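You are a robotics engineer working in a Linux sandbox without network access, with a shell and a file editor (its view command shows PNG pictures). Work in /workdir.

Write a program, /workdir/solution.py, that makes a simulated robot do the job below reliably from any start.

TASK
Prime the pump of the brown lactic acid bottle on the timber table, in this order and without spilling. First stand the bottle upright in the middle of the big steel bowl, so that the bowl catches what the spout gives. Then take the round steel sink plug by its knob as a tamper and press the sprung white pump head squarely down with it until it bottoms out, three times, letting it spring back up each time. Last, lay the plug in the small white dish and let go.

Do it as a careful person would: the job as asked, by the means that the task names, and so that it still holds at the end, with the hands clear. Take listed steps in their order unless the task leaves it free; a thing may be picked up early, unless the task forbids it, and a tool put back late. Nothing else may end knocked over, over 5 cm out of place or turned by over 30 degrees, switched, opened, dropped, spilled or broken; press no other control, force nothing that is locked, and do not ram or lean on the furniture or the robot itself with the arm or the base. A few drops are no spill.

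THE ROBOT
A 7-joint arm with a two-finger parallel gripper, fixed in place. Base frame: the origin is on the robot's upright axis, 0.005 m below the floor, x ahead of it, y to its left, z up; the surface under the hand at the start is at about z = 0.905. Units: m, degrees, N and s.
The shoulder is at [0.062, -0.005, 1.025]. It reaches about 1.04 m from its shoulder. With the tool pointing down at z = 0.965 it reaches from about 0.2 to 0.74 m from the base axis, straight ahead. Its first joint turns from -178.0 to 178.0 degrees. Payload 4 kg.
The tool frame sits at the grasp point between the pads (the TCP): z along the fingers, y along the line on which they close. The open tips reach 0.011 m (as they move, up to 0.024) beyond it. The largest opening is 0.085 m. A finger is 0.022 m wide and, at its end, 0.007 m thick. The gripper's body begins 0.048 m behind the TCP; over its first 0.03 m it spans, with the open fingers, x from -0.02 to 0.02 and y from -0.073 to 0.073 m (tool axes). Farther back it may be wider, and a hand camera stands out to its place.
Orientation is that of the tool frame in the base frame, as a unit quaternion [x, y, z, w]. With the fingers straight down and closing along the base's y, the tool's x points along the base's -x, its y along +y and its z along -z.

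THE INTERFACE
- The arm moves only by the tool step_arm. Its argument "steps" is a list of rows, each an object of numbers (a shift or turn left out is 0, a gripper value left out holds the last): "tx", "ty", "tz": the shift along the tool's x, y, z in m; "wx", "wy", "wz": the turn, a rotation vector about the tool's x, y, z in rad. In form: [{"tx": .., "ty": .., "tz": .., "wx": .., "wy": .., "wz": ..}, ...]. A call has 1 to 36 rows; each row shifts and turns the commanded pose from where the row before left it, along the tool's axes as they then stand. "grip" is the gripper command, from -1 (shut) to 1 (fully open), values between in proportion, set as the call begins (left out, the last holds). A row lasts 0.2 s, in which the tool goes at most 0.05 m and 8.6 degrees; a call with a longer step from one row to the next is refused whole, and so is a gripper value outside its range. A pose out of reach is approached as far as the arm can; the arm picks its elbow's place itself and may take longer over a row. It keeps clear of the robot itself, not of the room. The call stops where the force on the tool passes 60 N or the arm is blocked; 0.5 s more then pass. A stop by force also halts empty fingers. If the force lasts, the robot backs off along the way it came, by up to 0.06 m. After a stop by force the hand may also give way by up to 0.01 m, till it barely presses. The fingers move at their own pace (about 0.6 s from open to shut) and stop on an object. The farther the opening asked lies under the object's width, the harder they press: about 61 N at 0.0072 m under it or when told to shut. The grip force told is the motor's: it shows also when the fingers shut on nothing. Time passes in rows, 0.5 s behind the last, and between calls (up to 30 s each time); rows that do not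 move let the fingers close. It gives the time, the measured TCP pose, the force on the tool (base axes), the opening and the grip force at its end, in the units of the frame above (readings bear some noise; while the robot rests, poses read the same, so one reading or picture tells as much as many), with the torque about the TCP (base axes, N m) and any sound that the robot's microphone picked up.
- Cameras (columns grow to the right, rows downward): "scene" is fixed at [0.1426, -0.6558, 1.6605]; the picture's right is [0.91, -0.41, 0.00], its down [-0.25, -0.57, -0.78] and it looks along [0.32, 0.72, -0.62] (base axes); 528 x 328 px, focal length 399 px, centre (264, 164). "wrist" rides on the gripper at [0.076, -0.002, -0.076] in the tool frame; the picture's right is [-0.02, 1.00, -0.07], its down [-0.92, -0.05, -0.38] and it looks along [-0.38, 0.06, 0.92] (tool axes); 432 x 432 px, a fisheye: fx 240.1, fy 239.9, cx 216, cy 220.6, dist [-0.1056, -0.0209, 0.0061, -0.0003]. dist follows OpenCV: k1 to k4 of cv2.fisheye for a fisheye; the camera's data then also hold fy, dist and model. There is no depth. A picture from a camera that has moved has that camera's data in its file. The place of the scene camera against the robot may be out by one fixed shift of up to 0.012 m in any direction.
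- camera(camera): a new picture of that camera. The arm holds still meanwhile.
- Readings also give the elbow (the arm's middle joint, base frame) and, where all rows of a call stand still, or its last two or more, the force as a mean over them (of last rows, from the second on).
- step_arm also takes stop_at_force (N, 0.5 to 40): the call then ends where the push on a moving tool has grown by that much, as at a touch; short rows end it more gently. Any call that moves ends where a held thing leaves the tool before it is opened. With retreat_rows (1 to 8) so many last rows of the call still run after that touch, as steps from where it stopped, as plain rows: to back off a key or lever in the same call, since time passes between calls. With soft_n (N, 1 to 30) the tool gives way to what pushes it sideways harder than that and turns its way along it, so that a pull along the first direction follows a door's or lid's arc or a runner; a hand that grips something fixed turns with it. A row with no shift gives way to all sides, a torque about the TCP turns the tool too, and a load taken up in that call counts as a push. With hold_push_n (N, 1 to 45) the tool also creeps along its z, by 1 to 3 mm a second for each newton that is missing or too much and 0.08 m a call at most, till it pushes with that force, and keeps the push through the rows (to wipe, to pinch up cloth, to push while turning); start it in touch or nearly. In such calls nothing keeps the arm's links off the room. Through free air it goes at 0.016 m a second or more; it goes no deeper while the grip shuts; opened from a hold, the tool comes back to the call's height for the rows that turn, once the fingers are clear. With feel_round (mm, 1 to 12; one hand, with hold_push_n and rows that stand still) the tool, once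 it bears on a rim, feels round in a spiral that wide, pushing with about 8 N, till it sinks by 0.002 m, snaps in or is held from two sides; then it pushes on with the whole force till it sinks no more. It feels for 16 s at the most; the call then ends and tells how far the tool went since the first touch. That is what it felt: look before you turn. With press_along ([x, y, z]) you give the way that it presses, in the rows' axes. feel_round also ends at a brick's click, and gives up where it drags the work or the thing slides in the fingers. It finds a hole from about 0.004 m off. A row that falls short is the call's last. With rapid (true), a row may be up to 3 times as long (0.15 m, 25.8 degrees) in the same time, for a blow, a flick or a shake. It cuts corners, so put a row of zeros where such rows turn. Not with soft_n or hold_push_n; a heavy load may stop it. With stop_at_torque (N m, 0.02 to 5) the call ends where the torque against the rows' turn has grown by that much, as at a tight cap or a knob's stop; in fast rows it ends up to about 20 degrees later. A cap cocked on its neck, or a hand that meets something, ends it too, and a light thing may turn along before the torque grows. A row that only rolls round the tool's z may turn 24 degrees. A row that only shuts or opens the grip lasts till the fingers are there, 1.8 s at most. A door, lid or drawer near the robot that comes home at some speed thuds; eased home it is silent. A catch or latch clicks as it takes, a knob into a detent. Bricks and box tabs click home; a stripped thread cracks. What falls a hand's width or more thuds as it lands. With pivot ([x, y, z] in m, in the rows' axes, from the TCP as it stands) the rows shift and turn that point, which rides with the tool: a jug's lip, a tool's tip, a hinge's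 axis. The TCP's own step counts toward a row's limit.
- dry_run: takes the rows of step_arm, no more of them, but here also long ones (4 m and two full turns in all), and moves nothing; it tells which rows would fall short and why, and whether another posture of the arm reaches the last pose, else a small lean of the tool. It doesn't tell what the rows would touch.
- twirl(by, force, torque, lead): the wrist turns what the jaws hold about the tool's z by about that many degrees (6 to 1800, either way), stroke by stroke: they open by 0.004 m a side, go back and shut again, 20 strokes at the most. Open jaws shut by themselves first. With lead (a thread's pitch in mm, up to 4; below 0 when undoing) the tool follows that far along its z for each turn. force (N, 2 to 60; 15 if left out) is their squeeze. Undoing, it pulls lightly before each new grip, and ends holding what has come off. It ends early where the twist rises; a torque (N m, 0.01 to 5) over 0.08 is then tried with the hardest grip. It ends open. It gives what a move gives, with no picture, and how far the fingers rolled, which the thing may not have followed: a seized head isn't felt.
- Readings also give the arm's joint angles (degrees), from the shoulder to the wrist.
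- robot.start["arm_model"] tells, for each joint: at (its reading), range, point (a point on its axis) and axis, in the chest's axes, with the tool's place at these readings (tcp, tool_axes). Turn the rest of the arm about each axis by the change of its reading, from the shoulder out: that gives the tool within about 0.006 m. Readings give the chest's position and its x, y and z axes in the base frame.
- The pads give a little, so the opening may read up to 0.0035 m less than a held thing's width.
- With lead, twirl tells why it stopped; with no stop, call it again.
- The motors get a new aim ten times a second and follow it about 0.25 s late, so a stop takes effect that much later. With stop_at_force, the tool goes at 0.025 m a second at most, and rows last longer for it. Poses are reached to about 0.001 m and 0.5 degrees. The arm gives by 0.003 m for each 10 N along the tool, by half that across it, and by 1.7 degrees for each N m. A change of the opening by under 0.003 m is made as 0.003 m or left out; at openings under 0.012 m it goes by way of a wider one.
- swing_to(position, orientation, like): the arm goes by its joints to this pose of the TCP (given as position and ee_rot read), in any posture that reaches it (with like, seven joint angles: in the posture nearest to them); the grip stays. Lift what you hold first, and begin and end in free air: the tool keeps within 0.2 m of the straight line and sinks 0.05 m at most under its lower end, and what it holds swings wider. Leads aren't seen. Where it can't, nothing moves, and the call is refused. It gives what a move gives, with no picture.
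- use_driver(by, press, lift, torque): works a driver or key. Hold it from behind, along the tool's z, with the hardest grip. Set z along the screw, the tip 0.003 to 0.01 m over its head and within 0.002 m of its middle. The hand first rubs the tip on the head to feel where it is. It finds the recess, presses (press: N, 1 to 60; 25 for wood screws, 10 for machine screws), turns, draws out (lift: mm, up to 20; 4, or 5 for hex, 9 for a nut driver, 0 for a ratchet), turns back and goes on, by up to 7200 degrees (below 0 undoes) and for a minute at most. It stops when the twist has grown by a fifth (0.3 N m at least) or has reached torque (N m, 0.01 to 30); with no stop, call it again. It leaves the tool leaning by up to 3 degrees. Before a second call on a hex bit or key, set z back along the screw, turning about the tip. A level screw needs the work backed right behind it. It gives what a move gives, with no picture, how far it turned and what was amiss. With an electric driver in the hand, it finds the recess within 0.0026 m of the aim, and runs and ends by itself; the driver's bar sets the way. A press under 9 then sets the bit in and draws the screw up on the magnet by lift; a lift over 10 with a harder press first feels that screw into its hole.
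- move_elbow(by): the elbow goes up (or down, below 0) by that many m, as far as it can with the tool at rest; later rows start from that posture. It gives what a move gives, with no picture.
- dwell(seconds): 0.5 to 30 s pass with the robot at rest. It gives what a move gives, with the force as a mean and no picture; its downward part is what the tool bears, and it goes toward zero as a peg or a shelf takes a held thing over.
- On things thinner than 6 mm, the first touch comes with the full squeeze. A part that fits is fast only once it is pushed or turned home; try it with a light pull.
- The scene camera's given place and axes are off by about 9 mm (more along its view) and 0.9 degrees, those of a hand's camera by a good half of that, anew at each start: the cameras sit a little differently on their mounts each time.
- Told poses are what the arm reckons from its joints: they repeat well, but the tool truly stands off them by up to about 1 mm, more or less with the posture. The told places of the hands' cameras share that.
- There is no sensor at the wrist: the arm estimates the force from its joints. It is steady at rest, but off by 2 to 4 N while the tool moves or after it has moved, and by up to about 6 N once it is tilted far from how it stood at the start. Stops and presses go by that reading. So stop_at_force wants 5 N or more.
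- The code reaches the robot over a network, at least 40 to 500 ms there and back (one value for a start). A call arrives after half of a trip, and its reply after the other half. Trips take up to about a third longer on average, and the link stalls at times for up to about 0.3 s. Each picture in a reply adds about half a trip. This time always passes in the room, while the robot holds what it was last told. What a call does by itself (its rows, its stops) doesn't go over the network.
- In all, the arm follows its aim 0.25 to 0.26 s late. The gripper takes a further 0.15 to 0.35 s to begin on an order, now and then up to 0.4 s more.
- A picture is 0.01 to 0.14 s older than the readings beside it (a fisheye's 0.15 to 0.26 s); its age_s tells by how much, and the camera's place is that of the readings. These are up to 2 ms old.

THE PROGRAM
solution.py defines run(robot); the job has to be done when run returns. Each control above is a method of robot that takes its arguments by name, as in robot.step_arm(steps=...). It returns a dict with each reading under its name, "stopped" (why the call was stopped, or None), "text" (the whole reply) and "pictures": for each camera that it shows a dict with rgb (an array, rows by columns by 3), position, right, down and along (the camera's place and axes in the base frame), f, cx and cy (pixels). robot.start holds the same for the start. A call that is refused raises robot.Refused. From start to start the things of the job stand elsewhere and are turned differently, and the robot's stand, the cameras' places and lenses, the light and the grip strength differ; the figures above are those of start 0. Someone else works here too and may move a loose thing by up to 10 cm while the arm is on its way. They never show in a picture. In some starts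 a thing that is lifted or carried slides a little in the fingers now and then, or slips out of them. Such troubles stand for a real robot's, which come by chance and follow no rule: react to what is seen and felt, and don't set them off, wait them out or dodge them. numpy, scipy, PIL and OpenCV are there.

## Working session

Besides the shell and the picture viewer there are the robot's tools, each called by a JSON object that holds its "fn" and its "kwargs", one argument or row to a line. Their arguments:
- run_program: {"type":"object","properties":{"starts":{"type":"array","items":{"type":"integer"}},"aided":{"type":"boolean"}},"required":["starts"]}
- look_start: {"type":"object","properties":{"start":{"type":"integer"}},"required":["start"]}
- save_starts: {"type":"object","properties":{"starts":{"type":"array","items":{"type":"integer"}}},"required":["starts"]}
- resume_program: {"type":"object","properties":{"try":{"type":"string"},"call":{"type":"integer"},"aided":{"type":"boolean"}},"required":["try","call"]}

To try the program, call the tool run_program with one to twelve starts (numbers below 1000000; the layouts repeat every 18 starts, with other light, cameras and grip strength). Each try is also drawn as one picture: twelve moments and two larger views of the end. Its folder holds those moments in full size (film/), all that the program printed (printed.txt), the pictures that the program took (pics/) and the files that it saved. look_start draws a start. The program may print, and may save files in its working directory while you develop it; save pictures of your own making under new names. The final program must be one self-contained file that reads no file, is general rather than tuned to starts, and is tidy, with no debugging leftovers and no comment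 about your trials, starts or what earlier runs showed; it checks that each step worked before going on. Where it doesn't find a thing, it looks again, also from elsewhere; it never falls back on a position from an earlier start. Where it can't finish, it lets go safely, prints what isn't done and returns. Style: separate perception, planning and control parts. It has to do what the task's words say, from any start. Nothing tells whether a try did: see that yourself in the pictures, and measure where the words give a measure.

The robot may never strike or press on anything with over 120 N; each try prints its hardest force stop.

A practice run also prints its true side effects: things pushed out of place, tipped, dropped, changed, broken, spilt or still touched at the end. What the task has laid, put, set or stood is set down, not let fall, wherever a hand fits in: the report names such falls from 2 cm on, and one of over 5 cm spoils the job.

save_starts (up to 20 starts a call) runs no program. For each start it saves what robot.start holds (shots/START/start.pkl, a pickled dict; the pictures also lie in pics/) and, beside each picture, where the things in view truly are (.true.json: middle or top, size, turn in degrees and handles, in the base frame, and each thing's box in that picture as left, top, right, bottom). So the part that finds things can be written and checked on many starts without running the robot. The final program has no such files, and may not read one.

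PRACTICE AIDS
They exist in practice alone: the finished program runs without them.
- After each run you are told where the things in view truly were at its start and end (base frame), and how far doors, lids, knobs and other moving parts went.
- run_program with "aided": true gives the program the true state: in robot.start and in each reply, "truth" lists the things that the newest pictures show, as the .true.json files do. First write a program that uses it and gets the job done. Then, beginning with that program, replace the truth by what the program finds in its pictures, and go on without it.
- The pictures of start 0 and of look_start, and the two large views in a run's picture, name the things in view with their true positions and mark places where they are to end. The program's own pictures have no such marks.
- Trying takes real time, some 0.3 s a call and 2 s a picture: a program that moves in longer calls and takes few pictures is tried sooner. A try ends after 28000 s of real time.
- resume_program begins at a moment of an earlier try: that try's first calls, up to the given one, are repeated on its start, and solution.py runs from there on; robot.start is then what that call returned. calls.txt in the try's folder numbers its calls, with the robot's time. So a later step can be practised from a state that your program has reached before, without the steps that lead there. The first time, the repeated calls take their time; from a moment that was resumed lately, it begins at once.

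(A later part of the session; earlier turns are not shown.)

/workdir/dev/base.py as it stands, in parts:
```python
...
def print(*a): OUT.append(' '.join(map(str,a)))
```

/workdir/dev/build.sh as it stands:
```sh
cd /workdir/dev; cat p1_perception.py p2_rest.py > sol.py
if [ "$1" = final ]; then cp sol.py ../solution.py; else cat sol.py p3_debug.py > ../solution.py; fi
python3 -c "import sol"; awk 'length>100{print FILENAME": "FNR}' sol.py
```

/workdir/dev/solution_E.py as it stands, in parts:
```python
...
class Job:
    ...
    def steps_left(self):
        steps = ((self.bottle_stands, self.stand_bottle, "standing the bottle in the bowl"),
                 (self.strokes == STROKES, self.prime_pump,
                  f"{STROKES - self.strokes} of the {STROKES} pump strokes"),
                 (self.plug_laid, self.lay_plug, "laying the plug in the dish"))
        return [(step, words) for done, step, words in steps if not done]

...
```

View /workdir/dev/z86.png

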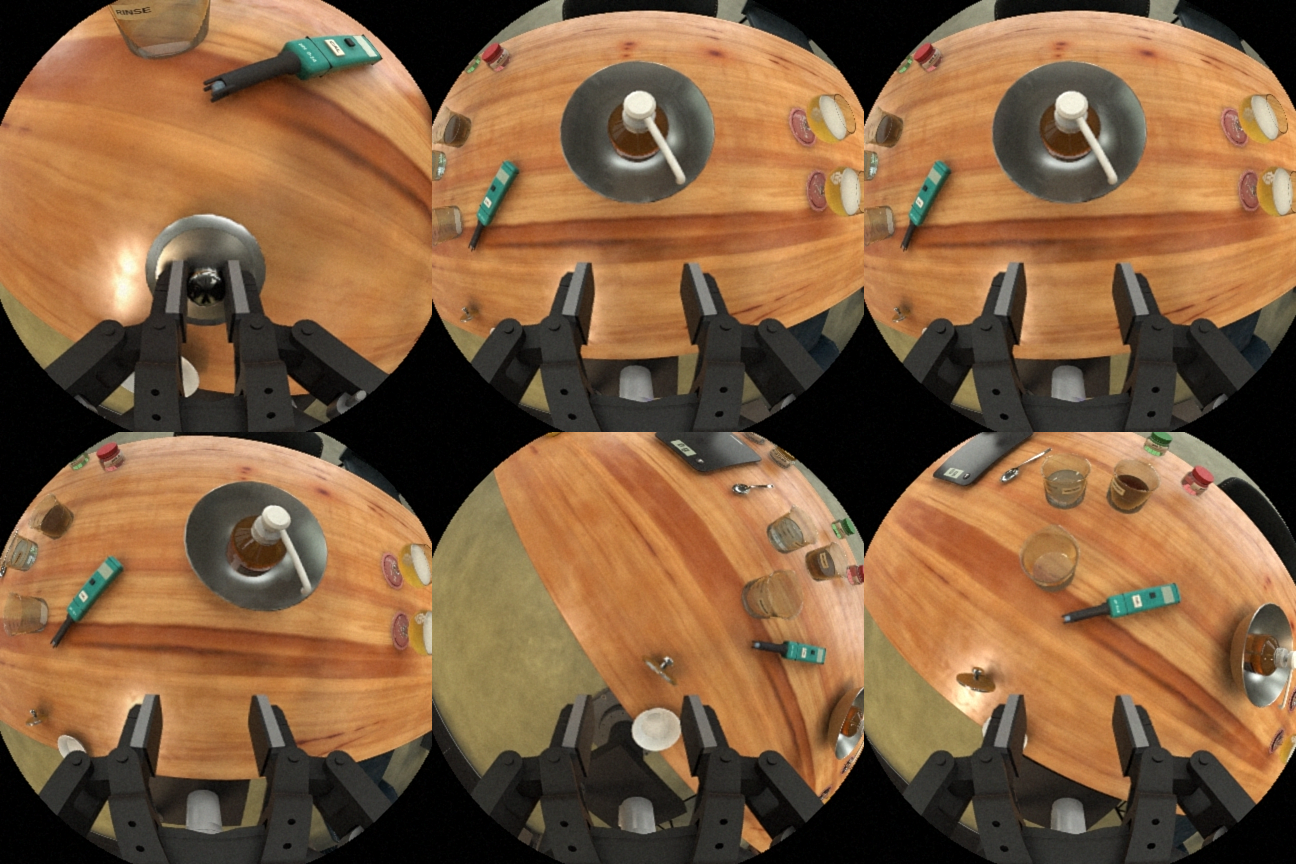

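{"fn": "run_program", "kwargs": {
  "starts": [180000,271801,363602,455403,547204,639005,730806,822607,914408,96209,188010,279811]
}}

```text
start 180000: the program ran to its end; ended at 225 s after 140 calls; force stops 0; side effects: none; picture: runs/035_start180000/film.png
truly, at the start (base frame, m): lactic acid bottle middle [0.442, -0.272, 0.964], turned -95.0 degrees; kitchen bowl top [0.613, -0.048, 0.909], turned -148.0 degrees; plug middle [0.323, 0.153, 0.918], turned 89.0 degrees; acid pump middle [0.427, -0.271, 1.05], slid to -0.0 (shut 0.0, open 0.013); weighing dish middle [0.61, 0.467, 0.917], turned -13.0 degrees; mixing bowl middle [0.613, -0.048, 0.95], turned -148.0 degrees; acid pump collar middle [0.442, -0.272, 0.971], turned -95.0 degrees
truly, at the end (base frame, m): lactic acid bottle middle [0.613, -0.048, 0.968], turned -85.0 degrees; plug middle [0.609, 0.465, 0.938], turned 86.0 degrees; acid pump middle [0.599, -0.049, 1.054], slid to -0.0 (shut 0.0, open 0.013); weighing dish middle [0.609, 0.465, 0.917], turned -13.0 degrees; acid pump collar middle [0.613, -0.048, 0.975], turned -85.0 degrees; mixing bowl middle [0.613, -0.048, 0.95], turned -148.0 degrees; calibration key middle [0.706, 0.198, 0.93], slid to -0.0 (shut 0.0, open 0.002); pH meter middle [0.688, 0.198, 0.917], turned -180.0 degrees; pH meter switch middle [0.734, 0.202, 0.931], slid to 0.0 (shut 0.0, open 0.008); beer goblet middle [0.68, -0.38, 0.98], turned -150.0 degrees; rinse beaker middle [0.649, 0.302, 0.953], turned -119.0 degrees; coaster middle [0.68, -0.38, 0.906], turned -157.0 degrees
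truly, parts that move: acid pump slides from 0 (shut) to 13 (open) mm: -0 at the start, -0 to 13 on the way, -0 at the end; calibration key slides from 0 (shut) to 2 (open) mm: -0 at the start, -0 to -0 on the way, -0 at the end; pH meter switch slides from 0 (shut) to 8 (open) mm: 0 at the start, 0 to 0 on the way, 0 at the end; kitchen scale tare button slides from 0 (shut) to 2 (open) mm: -0 at the start, -0 to -0 on the way, -0 at the end
Done: the bottle is in the bowl, its pump is primed and the plug is in the dish.

start 271801: the program ran to its end; ended at 243 s after 138 calls; force stops 0; side effects: none; picture: runs/035_start271801/film.png
truly, at the start (base frame, m): lactic acid bottle middle [0.543, -0.171, 0.955], turned -89.0 degrees; kitchen bowl top [0.734, 0.012, 0.9], turned -180.0 degrees; plug middle [0.401, 0.202, 0.909], turned -66.0 degrees; acid pump middle [0.528, -0.172, 1.041], slid to -0.0 (shut 0.0, open 0.013); weighing dish middle [0.434, 0.481, 0.908], turned 71.0 degrees; acid pump collar middle [0.543, -0.171, 0.962], turned -89.0 degrees; calibration key middle [0.686, 0.335, 0.921], slid to -0.0 (shut 0.0, open 0.002); mixing bowl middle [0.734, 0.012, 0.941], turned -180.0 degrees; rinse beaker middle [0.611, 0.443, 0.944], turned -146.0 degrees; pH meter middle [0.671, 0.326, 0.908], turned -148.0 degrees
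truly, at the end (base frame, m): lactic acid bottle middle [0.734, 0.013, 0.959], turned -89.0 degrees; plug middle [0.434, 0.482, 0.929], turned -65.0 degrees; acid pump middle [0.719, 0.013, 1.045], slid to -0.0 (shut 0.0, open 0.013); weighing dish middle [0.434, 0.482, 0.908], turned 71.0 degrees; acid pump collar middle [0.734, 0.013, 0.966], turned -89.0 degrees; mixing bowl middle [0.734, 0.012, 0.941], turned -180.0 degrees; beer goblet middle [0.823, -0.237, 0.97], turned -170.0 degrees; coaster middle [0.823, -0.237, 0.897], turned -177.0 degrees; calibration key middle [0.686, 0.335, 0.921], slid to -0.0 (shut 0.0, open 0.002); pH meter middle [0.671, 0.326, 0.908], turned -148.0 degrees
truly, parts that move: acid pump slides from 0 (shut) to 13 (open) mm: -0 at the start, -0 to 13 on the way, -0 at the end; calibration key slides from 0 (shut) to 2 (open) mm: -0 at the start, -0 to -0 on the way, -0 at the end; pH meter switch slides from 0 (shut) to 8 (open) mm: 0 at the start, 0 to 0 on the way, 0 at the end; kitchen scale tare button slides from 0 (shut) to 2 (open) mm: -0 at the start, -0 to -0 on the way, -0 at the end
Done: the bottle is in the bowl, its pump is primed and the plug is in the dish.

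start 363602: the program ran to its end; ended at 221 s after 137 calls; force stops 0; side effects: none; picture: runs/035_start363602/film.png
truly, at the start (base frame, m): lactic acid bottle middle [0.542, -0.161, 0.965], turned -83.0 degrees; kitchen bowl top [0.676, 0.044, 0.909], turned 106.0 degrees; plug middle [0.359, 0.185, 0.919], turned 118.0 degrees; acid pump middle [0.527, -0.163, 1.05], slid to -0.0 (shut 0.0, open 0.013); weighing dish middle [0.404, 0.31, 0.917], turned 145.0 degrees
truly, at the end (base frame, m): lactic acid bottle middle [0.677, 0.046, 0.969], turned -83.0 degrees; plug middle [0.404, 0.31, 0.937], turned 145.0 degrees; acid pump middle [0.663, 0.044, 1.054], slid to -0.0 (shut 0.0, open 0.013); weighing dish middle [0.404, 0.31, 0.917], turned 145.0 degrees; acid pump collar middle [0.677, 0.046, 0.975], turned -83.0 degrees; mixing bowl middle [0.676, 0.044, 0.951], turned 106.0 degrees; beer goblet middle [0.88, -0.176, 0.98], turned -163.0 degrees; calibration key middle [0.733, 0.356, 0.931], slid to -0.0 (shut 0.0, open 0.002); pH meter middle [0.722, 0.342, 0.917], turned -128.0 degrees; coaster middle [0.88, -0.176, 0.906], turned -170.0 degrees
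truly, parts that move: acid pump slides from 0 (shut) to 13 (open) mm: -0 at the start, -0 to 13 on the way, -0 at the end; calibration key slides from 0 (shut) to 2 (open) mm: -0 at the start, -0 to -0 on the way, -0 at the end; pH meter switch slides from 0 (shut) to 8 (open) mm: 0 at the start, 0 to 0 on the way, 0 at the end
Done: the bottle is in the bowl, its pump is primed and the plug is in the dish.

start 455403: the program ran to its end; ended at 231 s after 141 calls; force stops 0; side effects: none; picture: runs/035_start455403/film.png
truly, at the start (base frame, m): lactic acid bottle middle [0.521, -0.202, 0.95], turned -91.0 degrees; kitchen bowl top [0.398, 0.098, 0.894], turned -93.0 degrees; plug middle [0.437, 0.278, 0.904], turned 16.0 degrees; acid pump middle [0.506, -0.202, 1.035], slid to -0.0 (shut 0.0, open 0.013); weighing dish middle [0.428, 0.382, 0.902], turned 14.0 degrees; mixing bowl middle [0.398, 0.098, 0.936], turned -93.0 degrees
truly, at the end (base frame, m): lactic acid bottle middle [0.398, 0.099, 0.954], turned -81.0 degrees; plug middle [0.429, 0.382, 0.922], turned -44.0 degrees; acid pump middle [0.383, 0.096, 1.039], slid to -0.0 (shut 0.0, open 0.013); weighing dish middle [0.429, 0.382, 0.902], turned 15.0 degrees; acid pump collar middle [0.398, 0.099, 0.96], turned -81.0 degrees; mixing bowl middle [0.398, 0.098, 0.936], turned -93.0 degrees
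truly, parts that move: acid pump slides from 0 (shut) to 13 (open) mm: -0 at the start, -0 to 13 on the way, -0 at the end; calibration key slides from 0 (shut) to 2 (open) mm: -0 at the start, -0 to -0 on the way, -0 at the end; pH meter switch slides from 0 (shut) to 8 (open) mm: 0 at the start, 0 to 0 on the way, 0 at the end
Done: the bottle is in the bowl, its pump is primed and the plug is in the dish.

start 547204: the program ran to its end; ended at 261 s after 142 calls; force stops 0; side effects: none; picture: runs/035_start547204/film.png
truly, at the start (base frame, m): lactic acid bottle middle [0.494, -0.192, 0.959], turned -86.0 degrees; kitchen bowl top [0.679, -0.058, 0.903], turned -102.0 degrees; plug middle [0.542, 0.206, 0.913], turned 154.0 degrees; acid pump middle [0.479, -0.194, 1.045], slid to -0.0 (shut 0.0, open 0.013); weighing dish middle [0.41, 0.409, 0.911], turned 93.0 degrees; acid pump collar middle [0.494, -0.192, 0.965], turned -86.0 degrees
truly, at the end (base frame, m): lactic acid bottle middle [0.681, -0.058, 0.963], turned -85.0 degrees; plug middle [0.411, 0.41, 0.933], turned -163.0 degrees; acid pump middle [0.666, -0.059, 1.049], slid to -0.0 (shut 0.0, open 0.013); weighing dish middle [0.411, 0.41, 0.911], turned 93.0 degrees; acid pump collar middle [0.681, -0.058, 0.969], turned -85.0 degrees; mixing bowl middle [0.679, -0.058, 0.945], turned -102.0 degrees; beer goblet middle [0.78, -0.366, 0.974], turned -178.0 degrees; calibration key middle [0.656, 0.289, 0.925], slid to -0.0 (shut 0.0, open 0.002); pH meter middle [0.638, 0.294, 0.911], turned 164.0 degrees; coaster middle [0.78, -0.366, 0.9], turned 175.0 degrees
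truly, parts that move: acid pump slides from 0 (shut) to 13 (open) mm: -0 at the start, -0 to 13 on the way, -0 at the end; calibration key slides from 0 (shut) to 2 (open) mm: -0 at the start, -0 to -0 on the way, -0 at the end; pH meter switch slides from 0 (shut) to 8 (open) mm: 0 at the start, 0 to 0 on the way, 0 at the end; kitchen scale tare button slides from 0 (shut) to 2 (open) mm: -0 at the start, -0 to -0 on the way, -0 at the end
Done: the bottle is in the bowl, its pump is primed and the plug is in the dish.

start 639005: the program ran to its end; ended at 257 s after 157 calls; force stops 0; side effects: none; picture: runs/035_start639005/film.png
truly, at the start (base frame, m): lactic acid bottle middle [0.472, -0.096, 0.966], turned -87.0 degrees; kitchen bowl top [0.437, 0.062, 0.911], turned -73.0 degrees; plug middle [0.5, 0.283, 0.92], turned -65.0 degrees; acid pump middle [0.457, -0.096, 1.052], slid to -0.0 (shut 0.0, open 0.013); weighing dish middle [0.406, 0.602, 0.919], turned -176.0 degrees; mixing bowl middle [0.437, 0.062, 0.952], turned -73.0 degrees
truly, at the end (base frame, m): lactic acid bottle middle [0.436, 0.062, 0.97], turned -86.0 degrees; plug middle [0.407, 0.603, 0.941], turned -100.0 degrees; acid pump middle [0.421, 0.061, 1.056], slid to -0.0 (shut 0.0, open 0.013); weighing dish middle [0.407, 0.603, 0.919], turned -177.0 degrees; acid pump collar middle [0.436, 0.062, 0.977], turned -86.0 degrees; mixing bowl middle [0.437, 0.062, 0.952], turned -73.0 degrees
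truly, parts that move: acid pump slides from 0 (shut) to 13 (open) mm: -0 at the start, -0 to 13 on the way, -0 at the end; calibration key slides from 0 (shut) to 2 (open) mm: -0 at the start, -0 to -0 on the way, -0 at the end; pH meter switch slides from 0 (shut) to 8 (open) mm: 0 at the start, 0 to 0 on the way, 0 at the end; kitchen scale tare button slides from 0 (shut) to 2 (open) mm: -0 at the start, -0 to -0 on the way, -0 at the end
Trying again: the bottle has slipped from the grip.
Done: the bottle is in the bowl, its pump is primed and the plug is in the dish.

start 730806: the program ran to its end; ended at 264 s after 137 calls; force stops 0; side effects: none; picture: runs/035_start730806/film.png
truly, at the start (base frame, m): lactic acid bottle middle [0.482, -0.164, 0.953], turned -83.0 degrees; kitchen bowl top [0.379, 0.08, 0.897], turned 90.0 degrees; plug middle [0.545, 0.214, 0.907], turned -144.0 degrees; acid pump middle [0.467, -0.166, 1.038], slid to -0.0 (shut 0.0, open 0.013); weighing dish middle [0.423, 0.435, 0.905], turned -84.0 degrees; mixing bowl middle [0.379, 0.08, 0.939], turned 90.0 degrees; acid pump collar middle [0.482, -0.164, 0.959], turned -83.0 degrees; rinse beaker middle [0.587, 0.414, 0.941], turned -77.0 degrees; pH meter middle [0.692, 0.317, 0.905], turned -150.0 degrees
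truly, at the end (base frame, m): lactic acid bottle middle [0.381, 0.081, 0.957], turned -62.0 degrees; plug middle [0.424, 0.435, 0.925], turned -144.0 degrees; acid pump middle [0.368, 0.074, 1.042], slid to -0.0 (shut 0.0, open 0.013); weighing dish middle [0.424, 0.435, 0.905], turned -84.0 degrees; acid pump collar middle [0.381, 0.081, 0.963], turned -62.0 degrees; mixing bowl middle [0.379, 0.08, 0.939], turned 90.0 degrees
truly, parts that move: acid pump slides from 0 (shut) to 13 (open) mm: -0 at the start, -0 to 13 on the way, -0 at the end; calibration key slides from 0 (shut) to 2 (open) mm: -0 at the start, -0 to -0 on the way, -0 at the end; pH meter switch slides from 0 (shut) to 8 (open) mm: 0 at the start, 0 to 0 on the way, 0 at the end; kitchen scale tare button slides from 0 (shut) to 2 (open) mm: -0 at the start, -0 to -0 on the way, -0 at the end
Done: the bottle is in the bowl, its pump is primed and the plug is in the dish.

start 822607: the program ran to its end; ended at 240 s after 144 calls; force stops 0; side effects: none; picture: runs/035_start822607/film.png
truly, at the start (base frame, m): lactic acid bottle middle [0.503, -0.129, 0.967], turned -87.0 degrees; kitchen bowl top [0.639, 0.181, 0.911], turned 153.0 degrees; plug middle [0.368, 0.303, 0.921], turned -3.0 degrees; acid pump middle [0.488, -0.13, 1.052], slid to -0.0 (shut 0.0, open 0.013); weighing dish middle [0.423, 0.457, 0.919], turned 82.0 degrees; rinse beaker middle [0.613, 0.478, 0.955], turned -83.0 degrees; calibration key middle [0.645, 0.359, 0.933], slid to -0.0 (shut 0.0, open 0.002); mixing bowl middle [0.639, 0.181, 0.953], turned 153.0 degrees; pH meter middle [0.628, 0.353, 0.919], turned -160.0 degrees
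truly, at the end (base frame, m): lactic acid bottle middle [0.64, 0.182, 0.971], turned -78.0 degrees; plug middle [0.424, 0.458, 0.939], turned -10.0 degrees; acid pump middle [0.625, 0.179, 1.056], slid to -0.0 (shut 0.0, open 0.013); weighing dish middle [0.423, 0.457, 0.919], turned 81.0 degrees; acid pump collar middle [0.64, 0.182, 0.977], turned -78.0 degrees; mixing bowl middle [0.64, 0.181, 0.953], turned 152.0 degrees; calibration key middle [0.645, 0.359, 0.933], slid to -0.0 (shut 0.0, open 0.002); pH meter middle [0.628, 0.353, 0.919], turned -160.0 degrees; rinse beaker middle [0.613, 0.478, 0.955], turned -83.0 degrees; water beaker middle [0.71, 0.525, 0.955], turned -108.0 degrees
truly, parts that move: acid pump slides from 0 (shut) to 13 (open) mm: -0 at the start, -0 to 13 on the way, -0 at the end; calibration key slides from 0 (shut) to 2 (open) mm: -0 at the start, -0 to -0 on the way, -0 at the end; pH meter switch slides from 0 (shut) to 8 (open) mm: 0 at the start, 0 to 0 on the way, 0 at the end; kitchen scale tare button slides from 0 (shut) to 2 (open) mm: -0 at the start, -0 to -0 on the way, -0 at the end
Done: the bottle is in the bowl, its pump is primed and the plug is in the dish.

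start 914408: the program ran to its end; ended at 269 s after 159 calls; force stops 0; side effects: none; picture: runs/035_start914408/film.png
truly, at the start (base frame, m): lactic acid bottle middle [0.429, -0.216, 0.958], turned -98.0 degrees; kitchen bowl top [0.641, -0.073, 0.902], turned -16.0 degrees; plug middle [0.584, 0.148, 0.912], turned 2.0 degrees; acid pump middle [0.415, -0.215, 1.043], slid to -0.0 (shut 0.0, open 0.013); weighing dish middle [0.471, 0.527, 0.91], turned 55.0 degrees; acid pump collar middle [0.429, -0.216, 0.964], turned -98.0 degrees; beer goblet middle [0.61, -0.438, 0.973], turned -174.0 degrees
truly, at the end (base frame, m): lactic acid bottle middle [0.642, -0.072, 0.962], turned -98.0 degrees; plug middle [0.472, 0.527, 0.932], turned 6.0 degrees; acid pump middle [0.627, -0.07, 1.047], slid to -0.0 (shut 0.0, open 0.013); weighing dish middle [0.472, 0.527, 0.91], turned 55.0 degrees; acid pump collar middle [0.642, -0.072, 0.968], turned -98.0 degrees; mixing bowl middle [0.641, -0.073, 0.944], turned -16.0 degrees; beer goblet middle [0.706, -0.304, 0.973], turned -145.0 degrees; coaster middle [0.706, -0.304, 0.899], turned -152.0 degrees; calibration key middle [0.692, 0.239, 0.924], slid to -0.0 (shut 0.0, open 0.002); pH meter middle [0.675, 0.237, 0.91], turned -171.0 degrees; beer goblet middle [0.61, -0.438, 0.973], turned -174.0 degrees
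truly, parts that move: acid pump slides from 0 (shut) to 13 (open) mm: -0 at the start, -0 to 13 on the way, -0 at the end; calibration key slides from 0 (shut) to 2 (open) mm: -0 at the start, -0 to -0 on the way, -0 at the end; pH meter switch slides from 0 (shut) to 8 (open) mm: 0 at the start, 0 to 0 on the way, 0 at the end; kitchen scale tare button slides from 0 (shut) to 2 (open) mm: -0 at the start, -0 to -0 on the way, -0 at the end
Trying again: the bottle has slipped from the grip.
Done: the bottle is in the bowl, its pump is primed and the plug is in the dish.

start 96209: the program ran to its end; ended at 246 s after 141 calls; force stops 0; side effects: none; picture: runs/035_start96209/film.png
truly, at the start (base frame, m): lactic acid bottle middle [0.482, -0.147, 0.955], turned -91.0 degrees; kitchen bowl top [0.402, 0.024, 0.9], turned 104.0 degrees; plug middle [0.565, 0.245, 0.909], turned 176.0 degrees; acid pump middle [0.467, -0.147, 1.041], slid to -0.0 (shut 0.0, open 0.013); weighing dish middle [0.404, 0.408, 0.908], turned 94.0 degrees; mixing bowl middle [0.402, 0.024, 0.941], turned 104.0 degrees; acid pump collar middle [0.482, -0.147, 0.962], turned -91.0 degrees
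truly, at the end (base frame, m): lactic acid bottle middle [0.403, 0.024, 0.959], turned -61.0 degrees; plug middle [0.404, 0.409, 0.929], turned 162.0 degrees; acid pump middle [0.39, 0.017, 1.045], slid to -0.0 (shut 0.0, open 0.013); weighing dish middle [0.404, 0.409, 0.908], turned 95.0 degrees; acid pump collar middle [0.403, 0.024, 0.966], turned -61.0 degrees; mixing bowl middle [0.402, 0.024, 0.941], turned 104.0 degrees
truly, parts that move: acid pump slides from 0 (shut) to 13 (open) mm: -0 at the start, -0 to 13 on the way, -0 at the end; calibration key slides from 0 (shut) to 2 (open) mm: -0 at the start, -0 to -0 on the way, -0 at the end; pH meter switch slides from 0 (shut) to 8 (open) mm: 0 at the start, 0 to 0 on the way, 0 at the end; kitchen scale tare button slides from 0 (shut) to 2 (open) mm: -0 at the start, -0 to -0 on the way, -0 at the end
Done: the bottle is in the bowl, its pump is primed and the plug is in the dish.

start 188010: the program ran to its end; ended at 234 s after 139 calls; force stops 0; side effects: none; picture: runs/035_start188010/film.png
truly, at the start (base frame, m): lactic acid bottle middle [0.442, -0.272, 0.964], turned -95.0 degrees; kitchen bowl top [0.613, -0.048, 0.909], turned -148.0 degrees; plug middle [0.323, 0.153, 0.918], turned 89.0 degrees; acid pump middle [0.427, -0.27, 1.05], slid to -0.0 (shut 0.0, open 0.013); weighing dish middle [0.61, 0.467, 0.917], turned -13.0 degrees; rinse beaker middle [0.649, 0.302, 0.953], turned -119.0 degrees
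truly, at the end (base frame, m): lactic acid bottle middle [0.614, -0.047, 0.968], turned -85.0 degrees; plug middle [0.61, 0.467, 0.938], turned 87.0 degrees; acid pump middle [0.599, -0.049, 1.054], slid to -0.0 (shut 0.0, open 0.013); weighing dish middle [0.61, 0.467, 0.917], turned -12.0 degrees; acid pump collar middle [0.614, -0.047, 0.975], turned -85.0 degrees; mixing bowl middle [0.613, -0.048, 0.95], turned -148.0 degrees; calibration key middle [0.706, 0.198, 0.93], slid to -0.0 (shut 0.0, open 0.002); pH meter middle [0.688, 0.198, 0.917], turned -180.0 degrees; beer goblet middle [0.68, -0.38, 0.98], turned -150.0 degrees; rinse beaker middle [0.649, 0.302, 0.953], turned -119.0 degrees; coaster middle [0.68, -0.38, 0.906], turned -157.0 degrees
truly, parts that move: acid pump slides from 0 (shut) to 13 (open) mm: -0 at the start, -0 to 13 on the way, -0 at the end; calibration key slides from 0 (shut) to 2 (open) mm: -0 at the start, -0 to -0 on the way, -0 at the end; pH meter switch slides from 0 (shut) to 8 (open) mm: 0 at the start, 0 to 0 on the way, 0 at the end; kitchen scale tare button slides from 0 (shut) to 2 (open) mm: -0 at the start, -0 to -0 on the way, -0 at the end
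Done: the bottle is in the bowl, its pump is primed and the plug is in the dish.

start 279811: the program ran to its end; ended at 219 s after 142 calls; force stops 0; side effects: none; picture: runs/035_start279811/film.png
truly, at the start (base frame, m): lactic acid bottle middle [0.543, -0.171, 0.955], turned -89.0 degrees; kitchen bowl top [0.734, 0.012, 0.9], turned -180.0 degrees; plug middle [0.401, 0.202, 0.909], turned -66.0 degrees; acid pump middle [0.528, -0.172, 1.041], slid to -0.0 (shut 0.0, open 0.013); weighing dish middle [0.434, 0.481, 0.908], turned 71.0 degrees; acid pump collar middle [0.543, -0.171, 0.962], turned -89.0 degrees
truly, at the end (base frame, m): lactic acid bottle middle [0.735, 0.014, 0.959], turned -89.0 degrees; plug middle [0.434, 0.482, 0.929], turned -60.0 degrees; acid pump middle [0.72, 0.014, 1.045], slid to -0.0 (shut 0.0, open 0.013); weighing dish middle [0.434, 0.482, 0.908], turned 71.0 degrees; acid pump collar middle [0.735, 0.014, 0.966], turned -89.0 degrees; mixing bowl middle [0.734, 0.012, 0.941], turned -180.0 degrees; beer goblet middle [0.823, -0.237, 0.97], turned -170.0 degrees; coaster middle [0.823, -0.237, 0.897], turned -177.0 degrees; calibration key middle [0.686, 0.335, 0.921], slid to -0.0 (shut 0.0, open 0.002); pH meter middle [0.671, 0.326, 0.908], turned -148.0 degrees; pH meter switch middle [0.707, 0.354, 0.922], slid to 0.0 (shut 0.0, open 0.008)
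truly, parts that move: acid pump slides from 0 (shut) to 13 (open) mm: -0 at the start, -0 to 12.3 on the way, -0 at the end; calibration key slides from 0 (shut) to 2 (open) mm: -0 at the start, -0 to -0 on the way, -0 at the end; pH meter switch slides from 0 (shut) to 8 (open) mm: 0 at the start, 0 to 0 on the way, 0 at the end; kitchen scale tare button slides from 0 (shut) to 2 (open) mm: -0 at the start, -0 to -0 on the way, -0 at the end
Done: the bottle is in the bowl, its pump is primed and the plug is in the dish.
```

```bash
cd /workdir && sed -n '84,122p' runs/035_start279811/calls.txt | tr '\n' ';'; sh dev/build.sh
```

```text
84 130.9 s step_arm;85 131.0 s camera;86 133.4 s step_arm;87 135.2 s step_arm;88 136.3 s step_arm;89 137.5 s step_arm;90 138.6 s step_arm;91 139.8 s step_arm;92 141.2 s step_arm;93 142.3 s step_arm;94 143.5 s step_arm;95 144.6 s step_arm;96 145.8 s step_arm;97 146.9 s step_arm;98 148.1 s step_arm;99 150.3 s step_arm;100 151.9 s step_arm;101 153.8 s step_arm;102 153.9 s dry_run;103 156.2 s step_arm;104 156.3 s camera;105 156.4 s camera;106 158.8 s step_arm;107 160.6 s step_arm;108 165.1 s step_arm;109 166.6 s step_arm;110 168.6 s step_arm;111 168.6 s dry_run;112 171.0 s step_arm;113 171.0 s camera;114 171.3 s camera;115 173.8 s step_arm;116 175.6 s step_arm;117 180.1 s step_arm;118 181.7 s step_arm;119 183.6 s step_arm;120 183.7 s dry_run;121 186.0 s step_arm;122 186.1 s camera;
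```

{"fn": "run_program", "kwargs": {
  "starts": [279811]
}}

```text
start 279811: the program ran to its end; ended at 288 s after 199 calls; force stops 0; side effects: none; picture: runs/036_start279811/film.png
truly, at the start (base frame, m): lactic acid bottle middle [0.543, -0.171, 0.955], turned -89.0 degrees; kitchen bowl top [0.734, 0.012, 0.9], turned -180.0 degrees; plug middle [0.401, 0.202, 0.909], turned -66.0 degrees; acid pump middle [0.528, -0.172, 1.041], slid to -0.0 (shut 0.0, open 0.013); weighing dish middle [0.434, 0.481, 0.908], turned 71.0 degrees; acid pump collar middle [0.543, -0.171, 0.962], turned -89.0 degrees
truly, at the end (base frame, m): lactic acid bottle middle [0.735, 0.013, 0.959], turned -86.0 degrees; plug middle [0.434, 0.483, 0.929], turned -63.0 degrees; acid pump middle [0.72, 0.012, 1.045], slid to -0.0 (shut 0.0, open 0.013); weighing dish middle [0.434, 0.482, 0.908], turned 71.0 degrees; acid pump collar middle [0.735, 0.013, 0.966], turned -86.0 degrees; mixing bowl middle [0.734, 0.012, 0.941], turned -180.0 degrees; beer goblet middle [0.823, -0.237, 0.97], turned -170.0 degrees; coaster middle [0.823, -0.237, 0.897], turned -177.0 degrees; calibration key middle [0.686, 0.335, 0.921], slid to -0.0 (shut 0.0, open 0.002); pH meter middle [0.671, 0.326, 0.908], turned -148.0 degrees; pH meter switch middle [0.707, 0.354, 0.922], slid to 0.0 (shut 0.0, open 0.008)
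truly, parts that move: acid pump slides from 0 (shut) to 13 (open) mm: -0 at the start, -0 to 12.4 on the way, -0 at the end; calibration key slides from 0 (shut) to 2 (open) mm: -0 at the start, -0 to -0 on the way, -0 at the end; pH meter switch slides from 0 (shut) to 8 (open) mm: 0 at the start, 0 to 0 on the way, 0 at the end; kitchen scale tare button slides from 0 (shut) to 2 (open) mm: -0 at the start, -0 to -0 on the way, -0 at the end
Trying again: the bottle has slipped from the grip.
Trying again: the bottle has slipped from the grip.
Trying again: the bottle has slipped from the grip.
Done: the bottle is in the bowl, its pump is primed and the plug is in the dish.
```

```bash
cd /workdir && grep -n "prime_pump" runs/036_start279811/out.txt | sed -n '12,$p' | sed -e 's/ J\[[^]]*\]//' -e 's/ bowl\[.*dish\[[^]]*\]//' -e 's/prime_pump/P/' -e 's/inspect_bottle.locate.look_for/I/' | cut -c1-200
```

```text
134:PIC 45 P/pick/recheck/look bottle[0.7351, 0.0137, 0.8992]
135:step_ P/pick t190.0 [0.3993, 0.1983, 0.9299] q[0.849, 0.499, 0.151, -0.088] F[-1.0, 0.84, 1.03] o0.0207 g93.5  
136:step_ P/pick/go t192.0 [0.3986, 0.1978, 0.9593] q[0.849, 0.499, 0.151, -0.088] F[-1.48, -0.1, -0.68] o0.0207 g94.0  
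137:PIC 46 P/pick/look bottle[0.7351, 0.0137, 0.8992] load[-8.6, -0.0, 33.8] slide -0.0
138:step_ P/I/travel/rise t194.5 [0.3987, 0.1982, 1.0453] q[0.849, 0.499, 0.151, -0.088] F[-0.78, 0.97, -0.59] o0.0207 g93.9  
139:step_ P/I/travel/rise t196.8 [0.3984, 0.198, 1.1231] q[0.849, 0.499, 0.151, -0.088] F[-0.58, 0.9, -0.25] o0.0207 g93.7  
141:step_ P/I/travel/go t201.0 [0.645, 0.0121, 1.1232] q[0.985, 0.012, 0.174, -0.003] F[-2.92, 1.07, -0.84] o0.0207 g93.4  
142:PIC 47 P/I/look bottle[0.7351, 0.0137, 0.8992] load[-7.5, 0.3, 32.4] slide -1.7
143:step_ P/stroke/go t203.5 [0.731, 0.0136, 1.1187] q[0.985, 0.008, 0.174, -0.002] F[-1.43, 0.7, -2.14] o0.0207 g93.5  
144:step_ P/stroke/go t205.3 [0.7314, 0.0133, 1.1013] q[0.985, 0.008, 0.174, -0.002] F[-0.88, 1.09, -0.44] o0.0207 g94.0  
145:step_ P/stroke t206.4 [0.7306, 0.0143, 1.0959] q[0.985, 0.008, 0.174, -0.002] F[-0.8, 0.57, -1.09] o0.0207 g93.8  
146:step_ P/stroke t207.6 [0.7306, 0.0137, 1.0915] q[0.985, 0.008, 0.175, -0.002] F[-0.99, 0.34, -1.75] o0.0207 g93.5  
147:step_ P/stroke t208.9 [0.7309, 0.014, 1.0884] q[0.985, 0.013, 0.175, 0.0] F[-1.2, 0.28, 1.85] o0.0207 g93.8  
148:step_ P/stroke t210.0 [0.7306, 0.0138, 1.0872] q[0.985, 0.009, 0.175, -0.001] F[0.22, 0.79, 6.06] o0.0207 g93.6  
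149:step_ P/stroke t211.2 [0.7304, 0.014, 1.0858] q[0.984, 0.009, 0.177, 0.0] F[-0.7, 0.14, 10.21] o0.0207 g92.9  
150:step_ P/stroke t212.3 [0.7308, 0.0135, 1.0842] q[0.984, 0.009, 0.177, -0.003] F[-2.25, 1.72, 13.8] o0.0207 g94.0  
151:step_ P/stroke t213.5 [0.7304, 0.0138, 1.0825] q[0.984, 0.009, 0.178, -0.002] F[-1.11, 0.87, 17.21] o0.0207 g93.8  
152:step_ P/stroke t214.6 [0.7308, 0.0136, 1.081] q[0.984, 0.009, 0.178, -0.002] F[-1.98, 0.79, 21.3] o0.0207 g94.0  
153:step_ P/stroke t215.8 [0.7309, 0.0137, 1.0796] q[0.984, 0.01, 0.176, -0.004] F[-2.53, 0.95, 24.6] o0.0207 g94.0  
154:step_ P/stroke t216.9 [0.7308, 0.0136, 1.0784] q[0.984, 0.01, 0.176, -0.002] F[-1.07, 0.29, 28.14] o0.0207 g93.9  
155:step_ P/stroke t218.1 [0.7308, 0.0137, 1.0766] q[0.984, 0.007, 0.178, 0.0] F[-1.99, 0.52, 31.63] o0.0207 g94.2  
156:step_ P/stroke t220.3 [0.7305, 0.0138, 1.0869] q[0.983, 0.01, 0.181, -0.001] F[-5.05, -0.74, 51.32] o0.0207 g93.8 stopped in row 6: the arm was blocked; the command 
157:step_ P/stroke t221.9 [0.7325, 0.0137, 1.0896] q[0.985, 0.01, 0.172, -0.004] F[-2.15, 1.67, 0.31] o0.0207 g93.6  
158:step_ P/I/travel/rise t223.8 [0.7325, 0.0134, 1.1155] q[0.985, 0.01, 0.172, -0.003] F[-1.72, 1.94, -1.37] o0.0207 g93.4  
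160:step_ P/I/travel/go t226.2 [0.6457, 0.0125, 1.1191] q[0.986, 0.007, 0.169, 0.001] F[1.01, 1.11, 0.11] o0.0207 g93.6  
161:PIC 48 P/I/look bottle[0.7346, 0.0135, 0.8992] load[-7.5, 0.3, 32.4] slide -1.7
162:PIC 49 P/<genexpr>/look bottle[0.7349, 0.0133, 0.8992] load[-7.5, 0.3, 32.4] slide -1.7
163:step_ P/stroke/go t229.0 [0.7316, 0.0136, 1.1164] q[0.985, 0.01, 0.174, -0.002] F[-0.75, 0.74, -2.39] o0.0207 g94.0  
164:step_ P/stroke/go t230.8 [0.7309, 0.0134, 1.0997] q[0.985, 0.01, 0.174, -0.002] F[-1.18, 1.33, -1.78] o0.0207 g93.9  
165:step_ P/stroke t235.2 [0.7316, 0.0133, 1.0858] q[0.984, 0.007, 0.18, -0.001] F[-5.06, 2.01, 51.26] o0.0207 g93.8 stopped in row 17: the arm was blocked; the comman 
166:step_ P/stroke t236.8 [0.7326, 0.014, 1.0896] q[0.986, 0.008, 0.169, 0.0] F[-1.61, 1.71, -0.87] o0.0207 g93.7  
167:step_ P/I/travel/rise t238.7 [0.732, 0.014, 1.1161] q[0.986, 0.008, 0.169, 0.0] F[-0.06, 0.68, -1.11] o0.0207 g94.1  
169:step_ P/I/travel/go t241.1 [0.6457, 0.0117, 1.1194] q[0.985, 0.012, 0.17, -0.001] F[-0.79, 0.77, -0.87] o0.0207 g94.0  
170:PIC 50 P/I/look bottle[0.7349, 0.0133, 0.8992] load[-7.5, 0.3, 32.4] slide -1.7
171:PIC 51 P/<genexpr>/look bottle[0.7351, 0.0132, 0.8992] load[-7.5, 0.3, 32.4] slide -1.7
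172:step_ P/stroke/go t243.7 [0.7309, 0.0129, 1.1168] q[0.985, 0.006, 0.174, -0.003] F[-0.97, 1.68, -0.88] o0.0207 g94.0  
173:step_ P/stroke/go t245.5 [0.7314, 0.0134, 1.0999] q[0.985, 0.011, 0.174, -0.004] F[-0.58, 1.06, -0.63] o0.0207 g94.1  
174:step_ P/stroke t249.9 [0.7318, 0.0134, 1.0858] q[0.984, 0.007, 0.181, -0.001] F[-4.49, 0.23, 50.62] o0.0207 g93.0 stopped in row 17: the arm was blocked; the comman 
175:step_ P/stroke t251.4 [0.7329, 0.0134, 1.0895] q[0.986, 0.011, 0.168, -0.002] F[-1.67, 1.66, -0.49] o0.0207 g94.2  
176:step_ P/I/travel/rise t253.4 [0.7329, 0.0134, 1.1171] q[0.986, 0.011, 0.167, -0.002] F[-0.44, 0.33, -1.87] o0.0207 g94.0  
178:step_ P/I/travel/go t255.8 [0.6459, 0.0112, 1.1193] q[0.985, 0.008, 0.17, -0.001] F[-0.89, 0.85, -1.02] o0.0207 g93.2  
179:PIC 52 P/I/look bottle[0.7351, 0.0132, 0.8992] load[-7.5, 0.3, 32.4] slide -1.7
180:PIC 53 P/<genexpr>/look bottle[0.7351, 0.0131, 0.8992] load[-7.5, 0.3, 32.4] slide -1.7
```

```bash
cd /workdir; grep -l hold_push dev/* 2>/dev/null; cat > solution.py <<'EOF'
import numpy as np
from scipy.spatial.transform import Rotation
def run(robot):
    s = robot.start
    down = Rotation.from_quat(s['ee_rot']).inv().apply([0, 0, -1])
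    row = lambda d: dict(zip(('tx', 'ty', 'tz'), map(float, d * down)))
    def show(r): print(r['clock'], r['position'], r['ee_rot'], r.get('mean force'), r['wrist_force'], r['stopped'])
    show(s)
    r = robot.step_arm(steps=[row(0.005)] * 15 + [row(0)] * 3 + [row(-0.005)] * 15 + [row(0)] * 2); show(r)
EOF
```

```text
(no output)
```

{"fn": "resume_program", "kwargs": {
  "try": "036_start279811",
  "call": 144
}}

```text
start 279811: the program ran to its end; ended at 213 s after 1 calls; force stops 0; side effects: acid pump was pressed out of turn; wash sink drain1 plug is still touched; picture: runs/037_start279811/film.png
truly, at the start (base frame, m): lactic acid bottle middle [0.543, -0.171, 0.955], turned -89.0 degrees; kitchen bowl top [0.734, 0.012, 0.9], turned -180.0 degrees; plug middle [0.401, 0.202, 0.909], turned -66.0 degrees; acid pump middle [0.528, -0.172, 1.041], slid to -0.0 (shut 0.0, open 0.013); weighing dish middle [0.434, 0.481, 0.908], turned 71.0 degrees; acid pump collar middle [0.543, -0.171, 0.962], turned -89.0 degrees
truly, at the end (base frame, m): lactic acid bottle middle [0.735, 0.013, 0.959], turned -86.0 degrees; plug middle [0.735, 0.013, 1.08], turned -125.0 degrees; acid pump middle [0.72, 0.012, 1.045], slid to -0.0 (shut 0.0, open 0.013); weighing dish middle [0.434, 0.481, 0.908], turned 71.0 degrees; acid pump collar middle [0.735, 0.013, 0.966], turned -86.0 degrees; mixing bowl middle [0.734, 0.012, 0.941], turned -180.0 degrees; beer goblet middle [0.823, -0.237, 0.97], turned -170.0 degrees; coaster middle [0.823, -0.237, 0.897], turned -177.0 degrees; calibration key middle [0.686, 0.335, 0.921], slid to -0.0 (shut 0.0, open 0.002); pH meter middle [0.671, 0.326, 0.908], turned -148.0 degrees; pH meter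 switch middle [0.707, 0.354, 0.922], slid to 0.0 (shut 0.0, open 0.008); lid middle [0.986, 0.348, 0.965], turned -39.0 degrees
truly, parts that move: acid pump slides from 0 (shut) to 13 (open) mm: -0 at the start, -0 to 0.5 on the way, -0 at the end; calibration key slides from 0 (shut) to 2 (open) mm: -0 at the start, -0 to -0 on the way, -0 at the end; pH meter switch slides from 0 (shut) to 8 (open) mm: 0 at the start, 0 to 0 on the way, 0 at the end
205.3 [0.7313, 0.0131, 1.1014] [0.985, 0.008, 0.174, -0.002] [-0.88, 1.09, -0.44] [-0.9, 1.0, -0.4] None
212.8 [0.7313, 0.0134, 1.101] [0.985, 0.008, 0.174, -0.002] [-1.13, 1.27, -1.32] [-0.9, 1.3, -1.4] None
```

```bash
cd /workdir && cat > solution.py <<'EOF'
import numpy as np
from scipy.spatial.transform import Rotation
def run(robot):
    s = robot.start
    down = Rotation.from_quat(s['ee_rot']).inv().apply([0, 0, -1])
    row = lambda d: dict(zip(('tx', 'ty', 'tz'), map(float, d * down)))
    def show(r): print(r['clock'], r['position'], r['ee_rot'], r.get('mean force'), r['wrist_force'], r['stopped'])
    show(s)
    r = robot.step_arm(steps=[row(0.005)] * 3 + [row(0)] * 2); show(r)
    for n in (20, 38, 45, 45):
        r = robot.step_arm(steps=[row(0)] * 8, hold_push_n=n, press_along=down.tolist()); show(r)
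    print(r['text'][:400])
    r = robot.step_arm(steps=[row(-0.005)] * 15 + [row(0)] * 2); show(r)
EOF
```

```text
(no output)
```

{"fn": "resume_program", "kwargs": {
  "try": "036_start279811",
  "call": 144
}}

```text
start 279811: the program ran to its end; ended at 220 s after 6 calls; force stops 0; side effects: acid pump was pressed out of turn; wash sink drain1 plug is still touched; picture: runs/038_start279811/film.png
truly, at the start (base frame, m): lactic acid bottle middle [0.543, -0.171, 0.955], turned -89.0 degrees; kitchen bowl top [0.734, 0.012, 0.9], turned -180.0 degrees; plug middle [0.401, 0.202, 0.909], turned -66.0 degrees; acid pump middle [0.528, -0.172, 1.041], slid to -0.0 (shut 0.0, open 0.013); weighing dish middle [0.434, 0.481, 0.908], turned 71.0 degrees; acid pump collar middle [0.543, -0.171, 0.962], turned -89.0 degrees
truly, at the end (base frame, m): lactic acid bottle middle [0.735, 0.013, 0.959], turned -86.0 degrees; plug middle [0.733, 0.014, 1.129], turned -125.0 degrees; acid pump middle [0.72, 0.012, 1.045], slid to -0.0 (shut 0.0, open 0.013); weighing dish middle [0.434, 0.481, 0.908], turned 71.0 degrees; acid pump collar middle [0.735, 0.013, 0.966], turned -86.0 degrees; mixing bowl middle [0.734, 0.012, 0.941], turned -180.0 degrees; beer goblet middle [0.823, -0.237, 0.97], turned -170.0 degrees; coaster middle [0.823, -0.237, 0.897], turned -177.0 degrees; calibration key middle [0.686, 0.335, 0.921], slid to -0.0 (shut 0.0, open 0.002); pH meter middle [0.671, 0.326, 0.908], turned -148.0 degrees; pH meter switch middle [0.707, 0.354, 0.922], slid to 0.0 (shut 0.0, open 0.008)
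truly, parts that move: acid pump slides from 0 (shut) to 13 (open) mm: -0 at the start, -0 to 13 on the way, -0 at the end; calibration key slides from 0 (shut) to 2 (open) mm: -0 at the start, -0 to -0 on the way, -0 at the end; pH meter switch slides from 0 (shut) to 8 (open) mm: 0 at the start, 0 to 0 on the way, 0 at the end
205.3 [0.7313, 0.0131, 1.1014] [0.985, 0.008, 0.174, -0.002] [-0.88, 1.09, -0.44] [-0.9, 1.0, -0.4] None
206.8 [0.7311, 0.0139, 1.0887] [0.984, 0.009, 0.176, -0.003] [-0.69, 0.51, 2.61] [-0.7, 0.5, 2.8] None
209.0 [0.731, 0.0141, 1.0822] [0.983, 0.009, 0.183, -0.002] [-2.61, 0.14, 13.66] [-2.9, 0.0, 17.7] None
211.1 [0.7315, 0.014, 1.0761] [0.981, 0.01, 0.192, -0.003] [-5.71, 0.85, 30.79] [-5.9, 1.4, 36.5] None
213.8 [0.7317, 0.0138, 1.087] [0.979, 0.01, 0.202, -0.003] [-5.85, 1.37, 42.92] [-4.9, 2.0, 8.4] stopped in row 8: the arm was blocked; the commanded pose is now the measured one
216.4 [0.7326, 0.0139, 1.0849] [0.977, 0.01, 0.213, -0.003] [-10.85, 0.46, 29.13] [-5.1, 0.4, 9.5] stopped in row 8: the arm was blocked; the commanded pose is now the measured one
clock: 216.4
position: [0.7326, 0.0139, 1.0849]
ee_rot: [0.977, 0.01, 0.213, -0.003]
wrist_force: [-5.1, 0.4, 9.5]
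mean force: [-10.85, 0.46, 29.13]
ft_torque: [0.01, 0.04, -0.02]
opening: 0.0207
gripper_force: 93.8
joint angles: [5.1, 33.1, 8.3, 59.1, -6.1, 63.6, 3.6]
elbow: [0.2902, 0.0151, 1.3769]
joints allow a turn about the tool's z of: [200.0, -190.0]
chest position: [-0.0004, 0.0, 1.0247]

220.4 [0.7283, 0.0145, 1.1497] [0.977, 0.01, 0.211, -0.002] [-0.95, 1.3, -3.04] [-0.9, 1.4, -3.1] None
```

```bash
cd /workdir && cp solution.py dev/t_hold.py && sh dev/build.sh final && cmp solution.py dev/solution_E.py && echo restored
```

```text
restored
```

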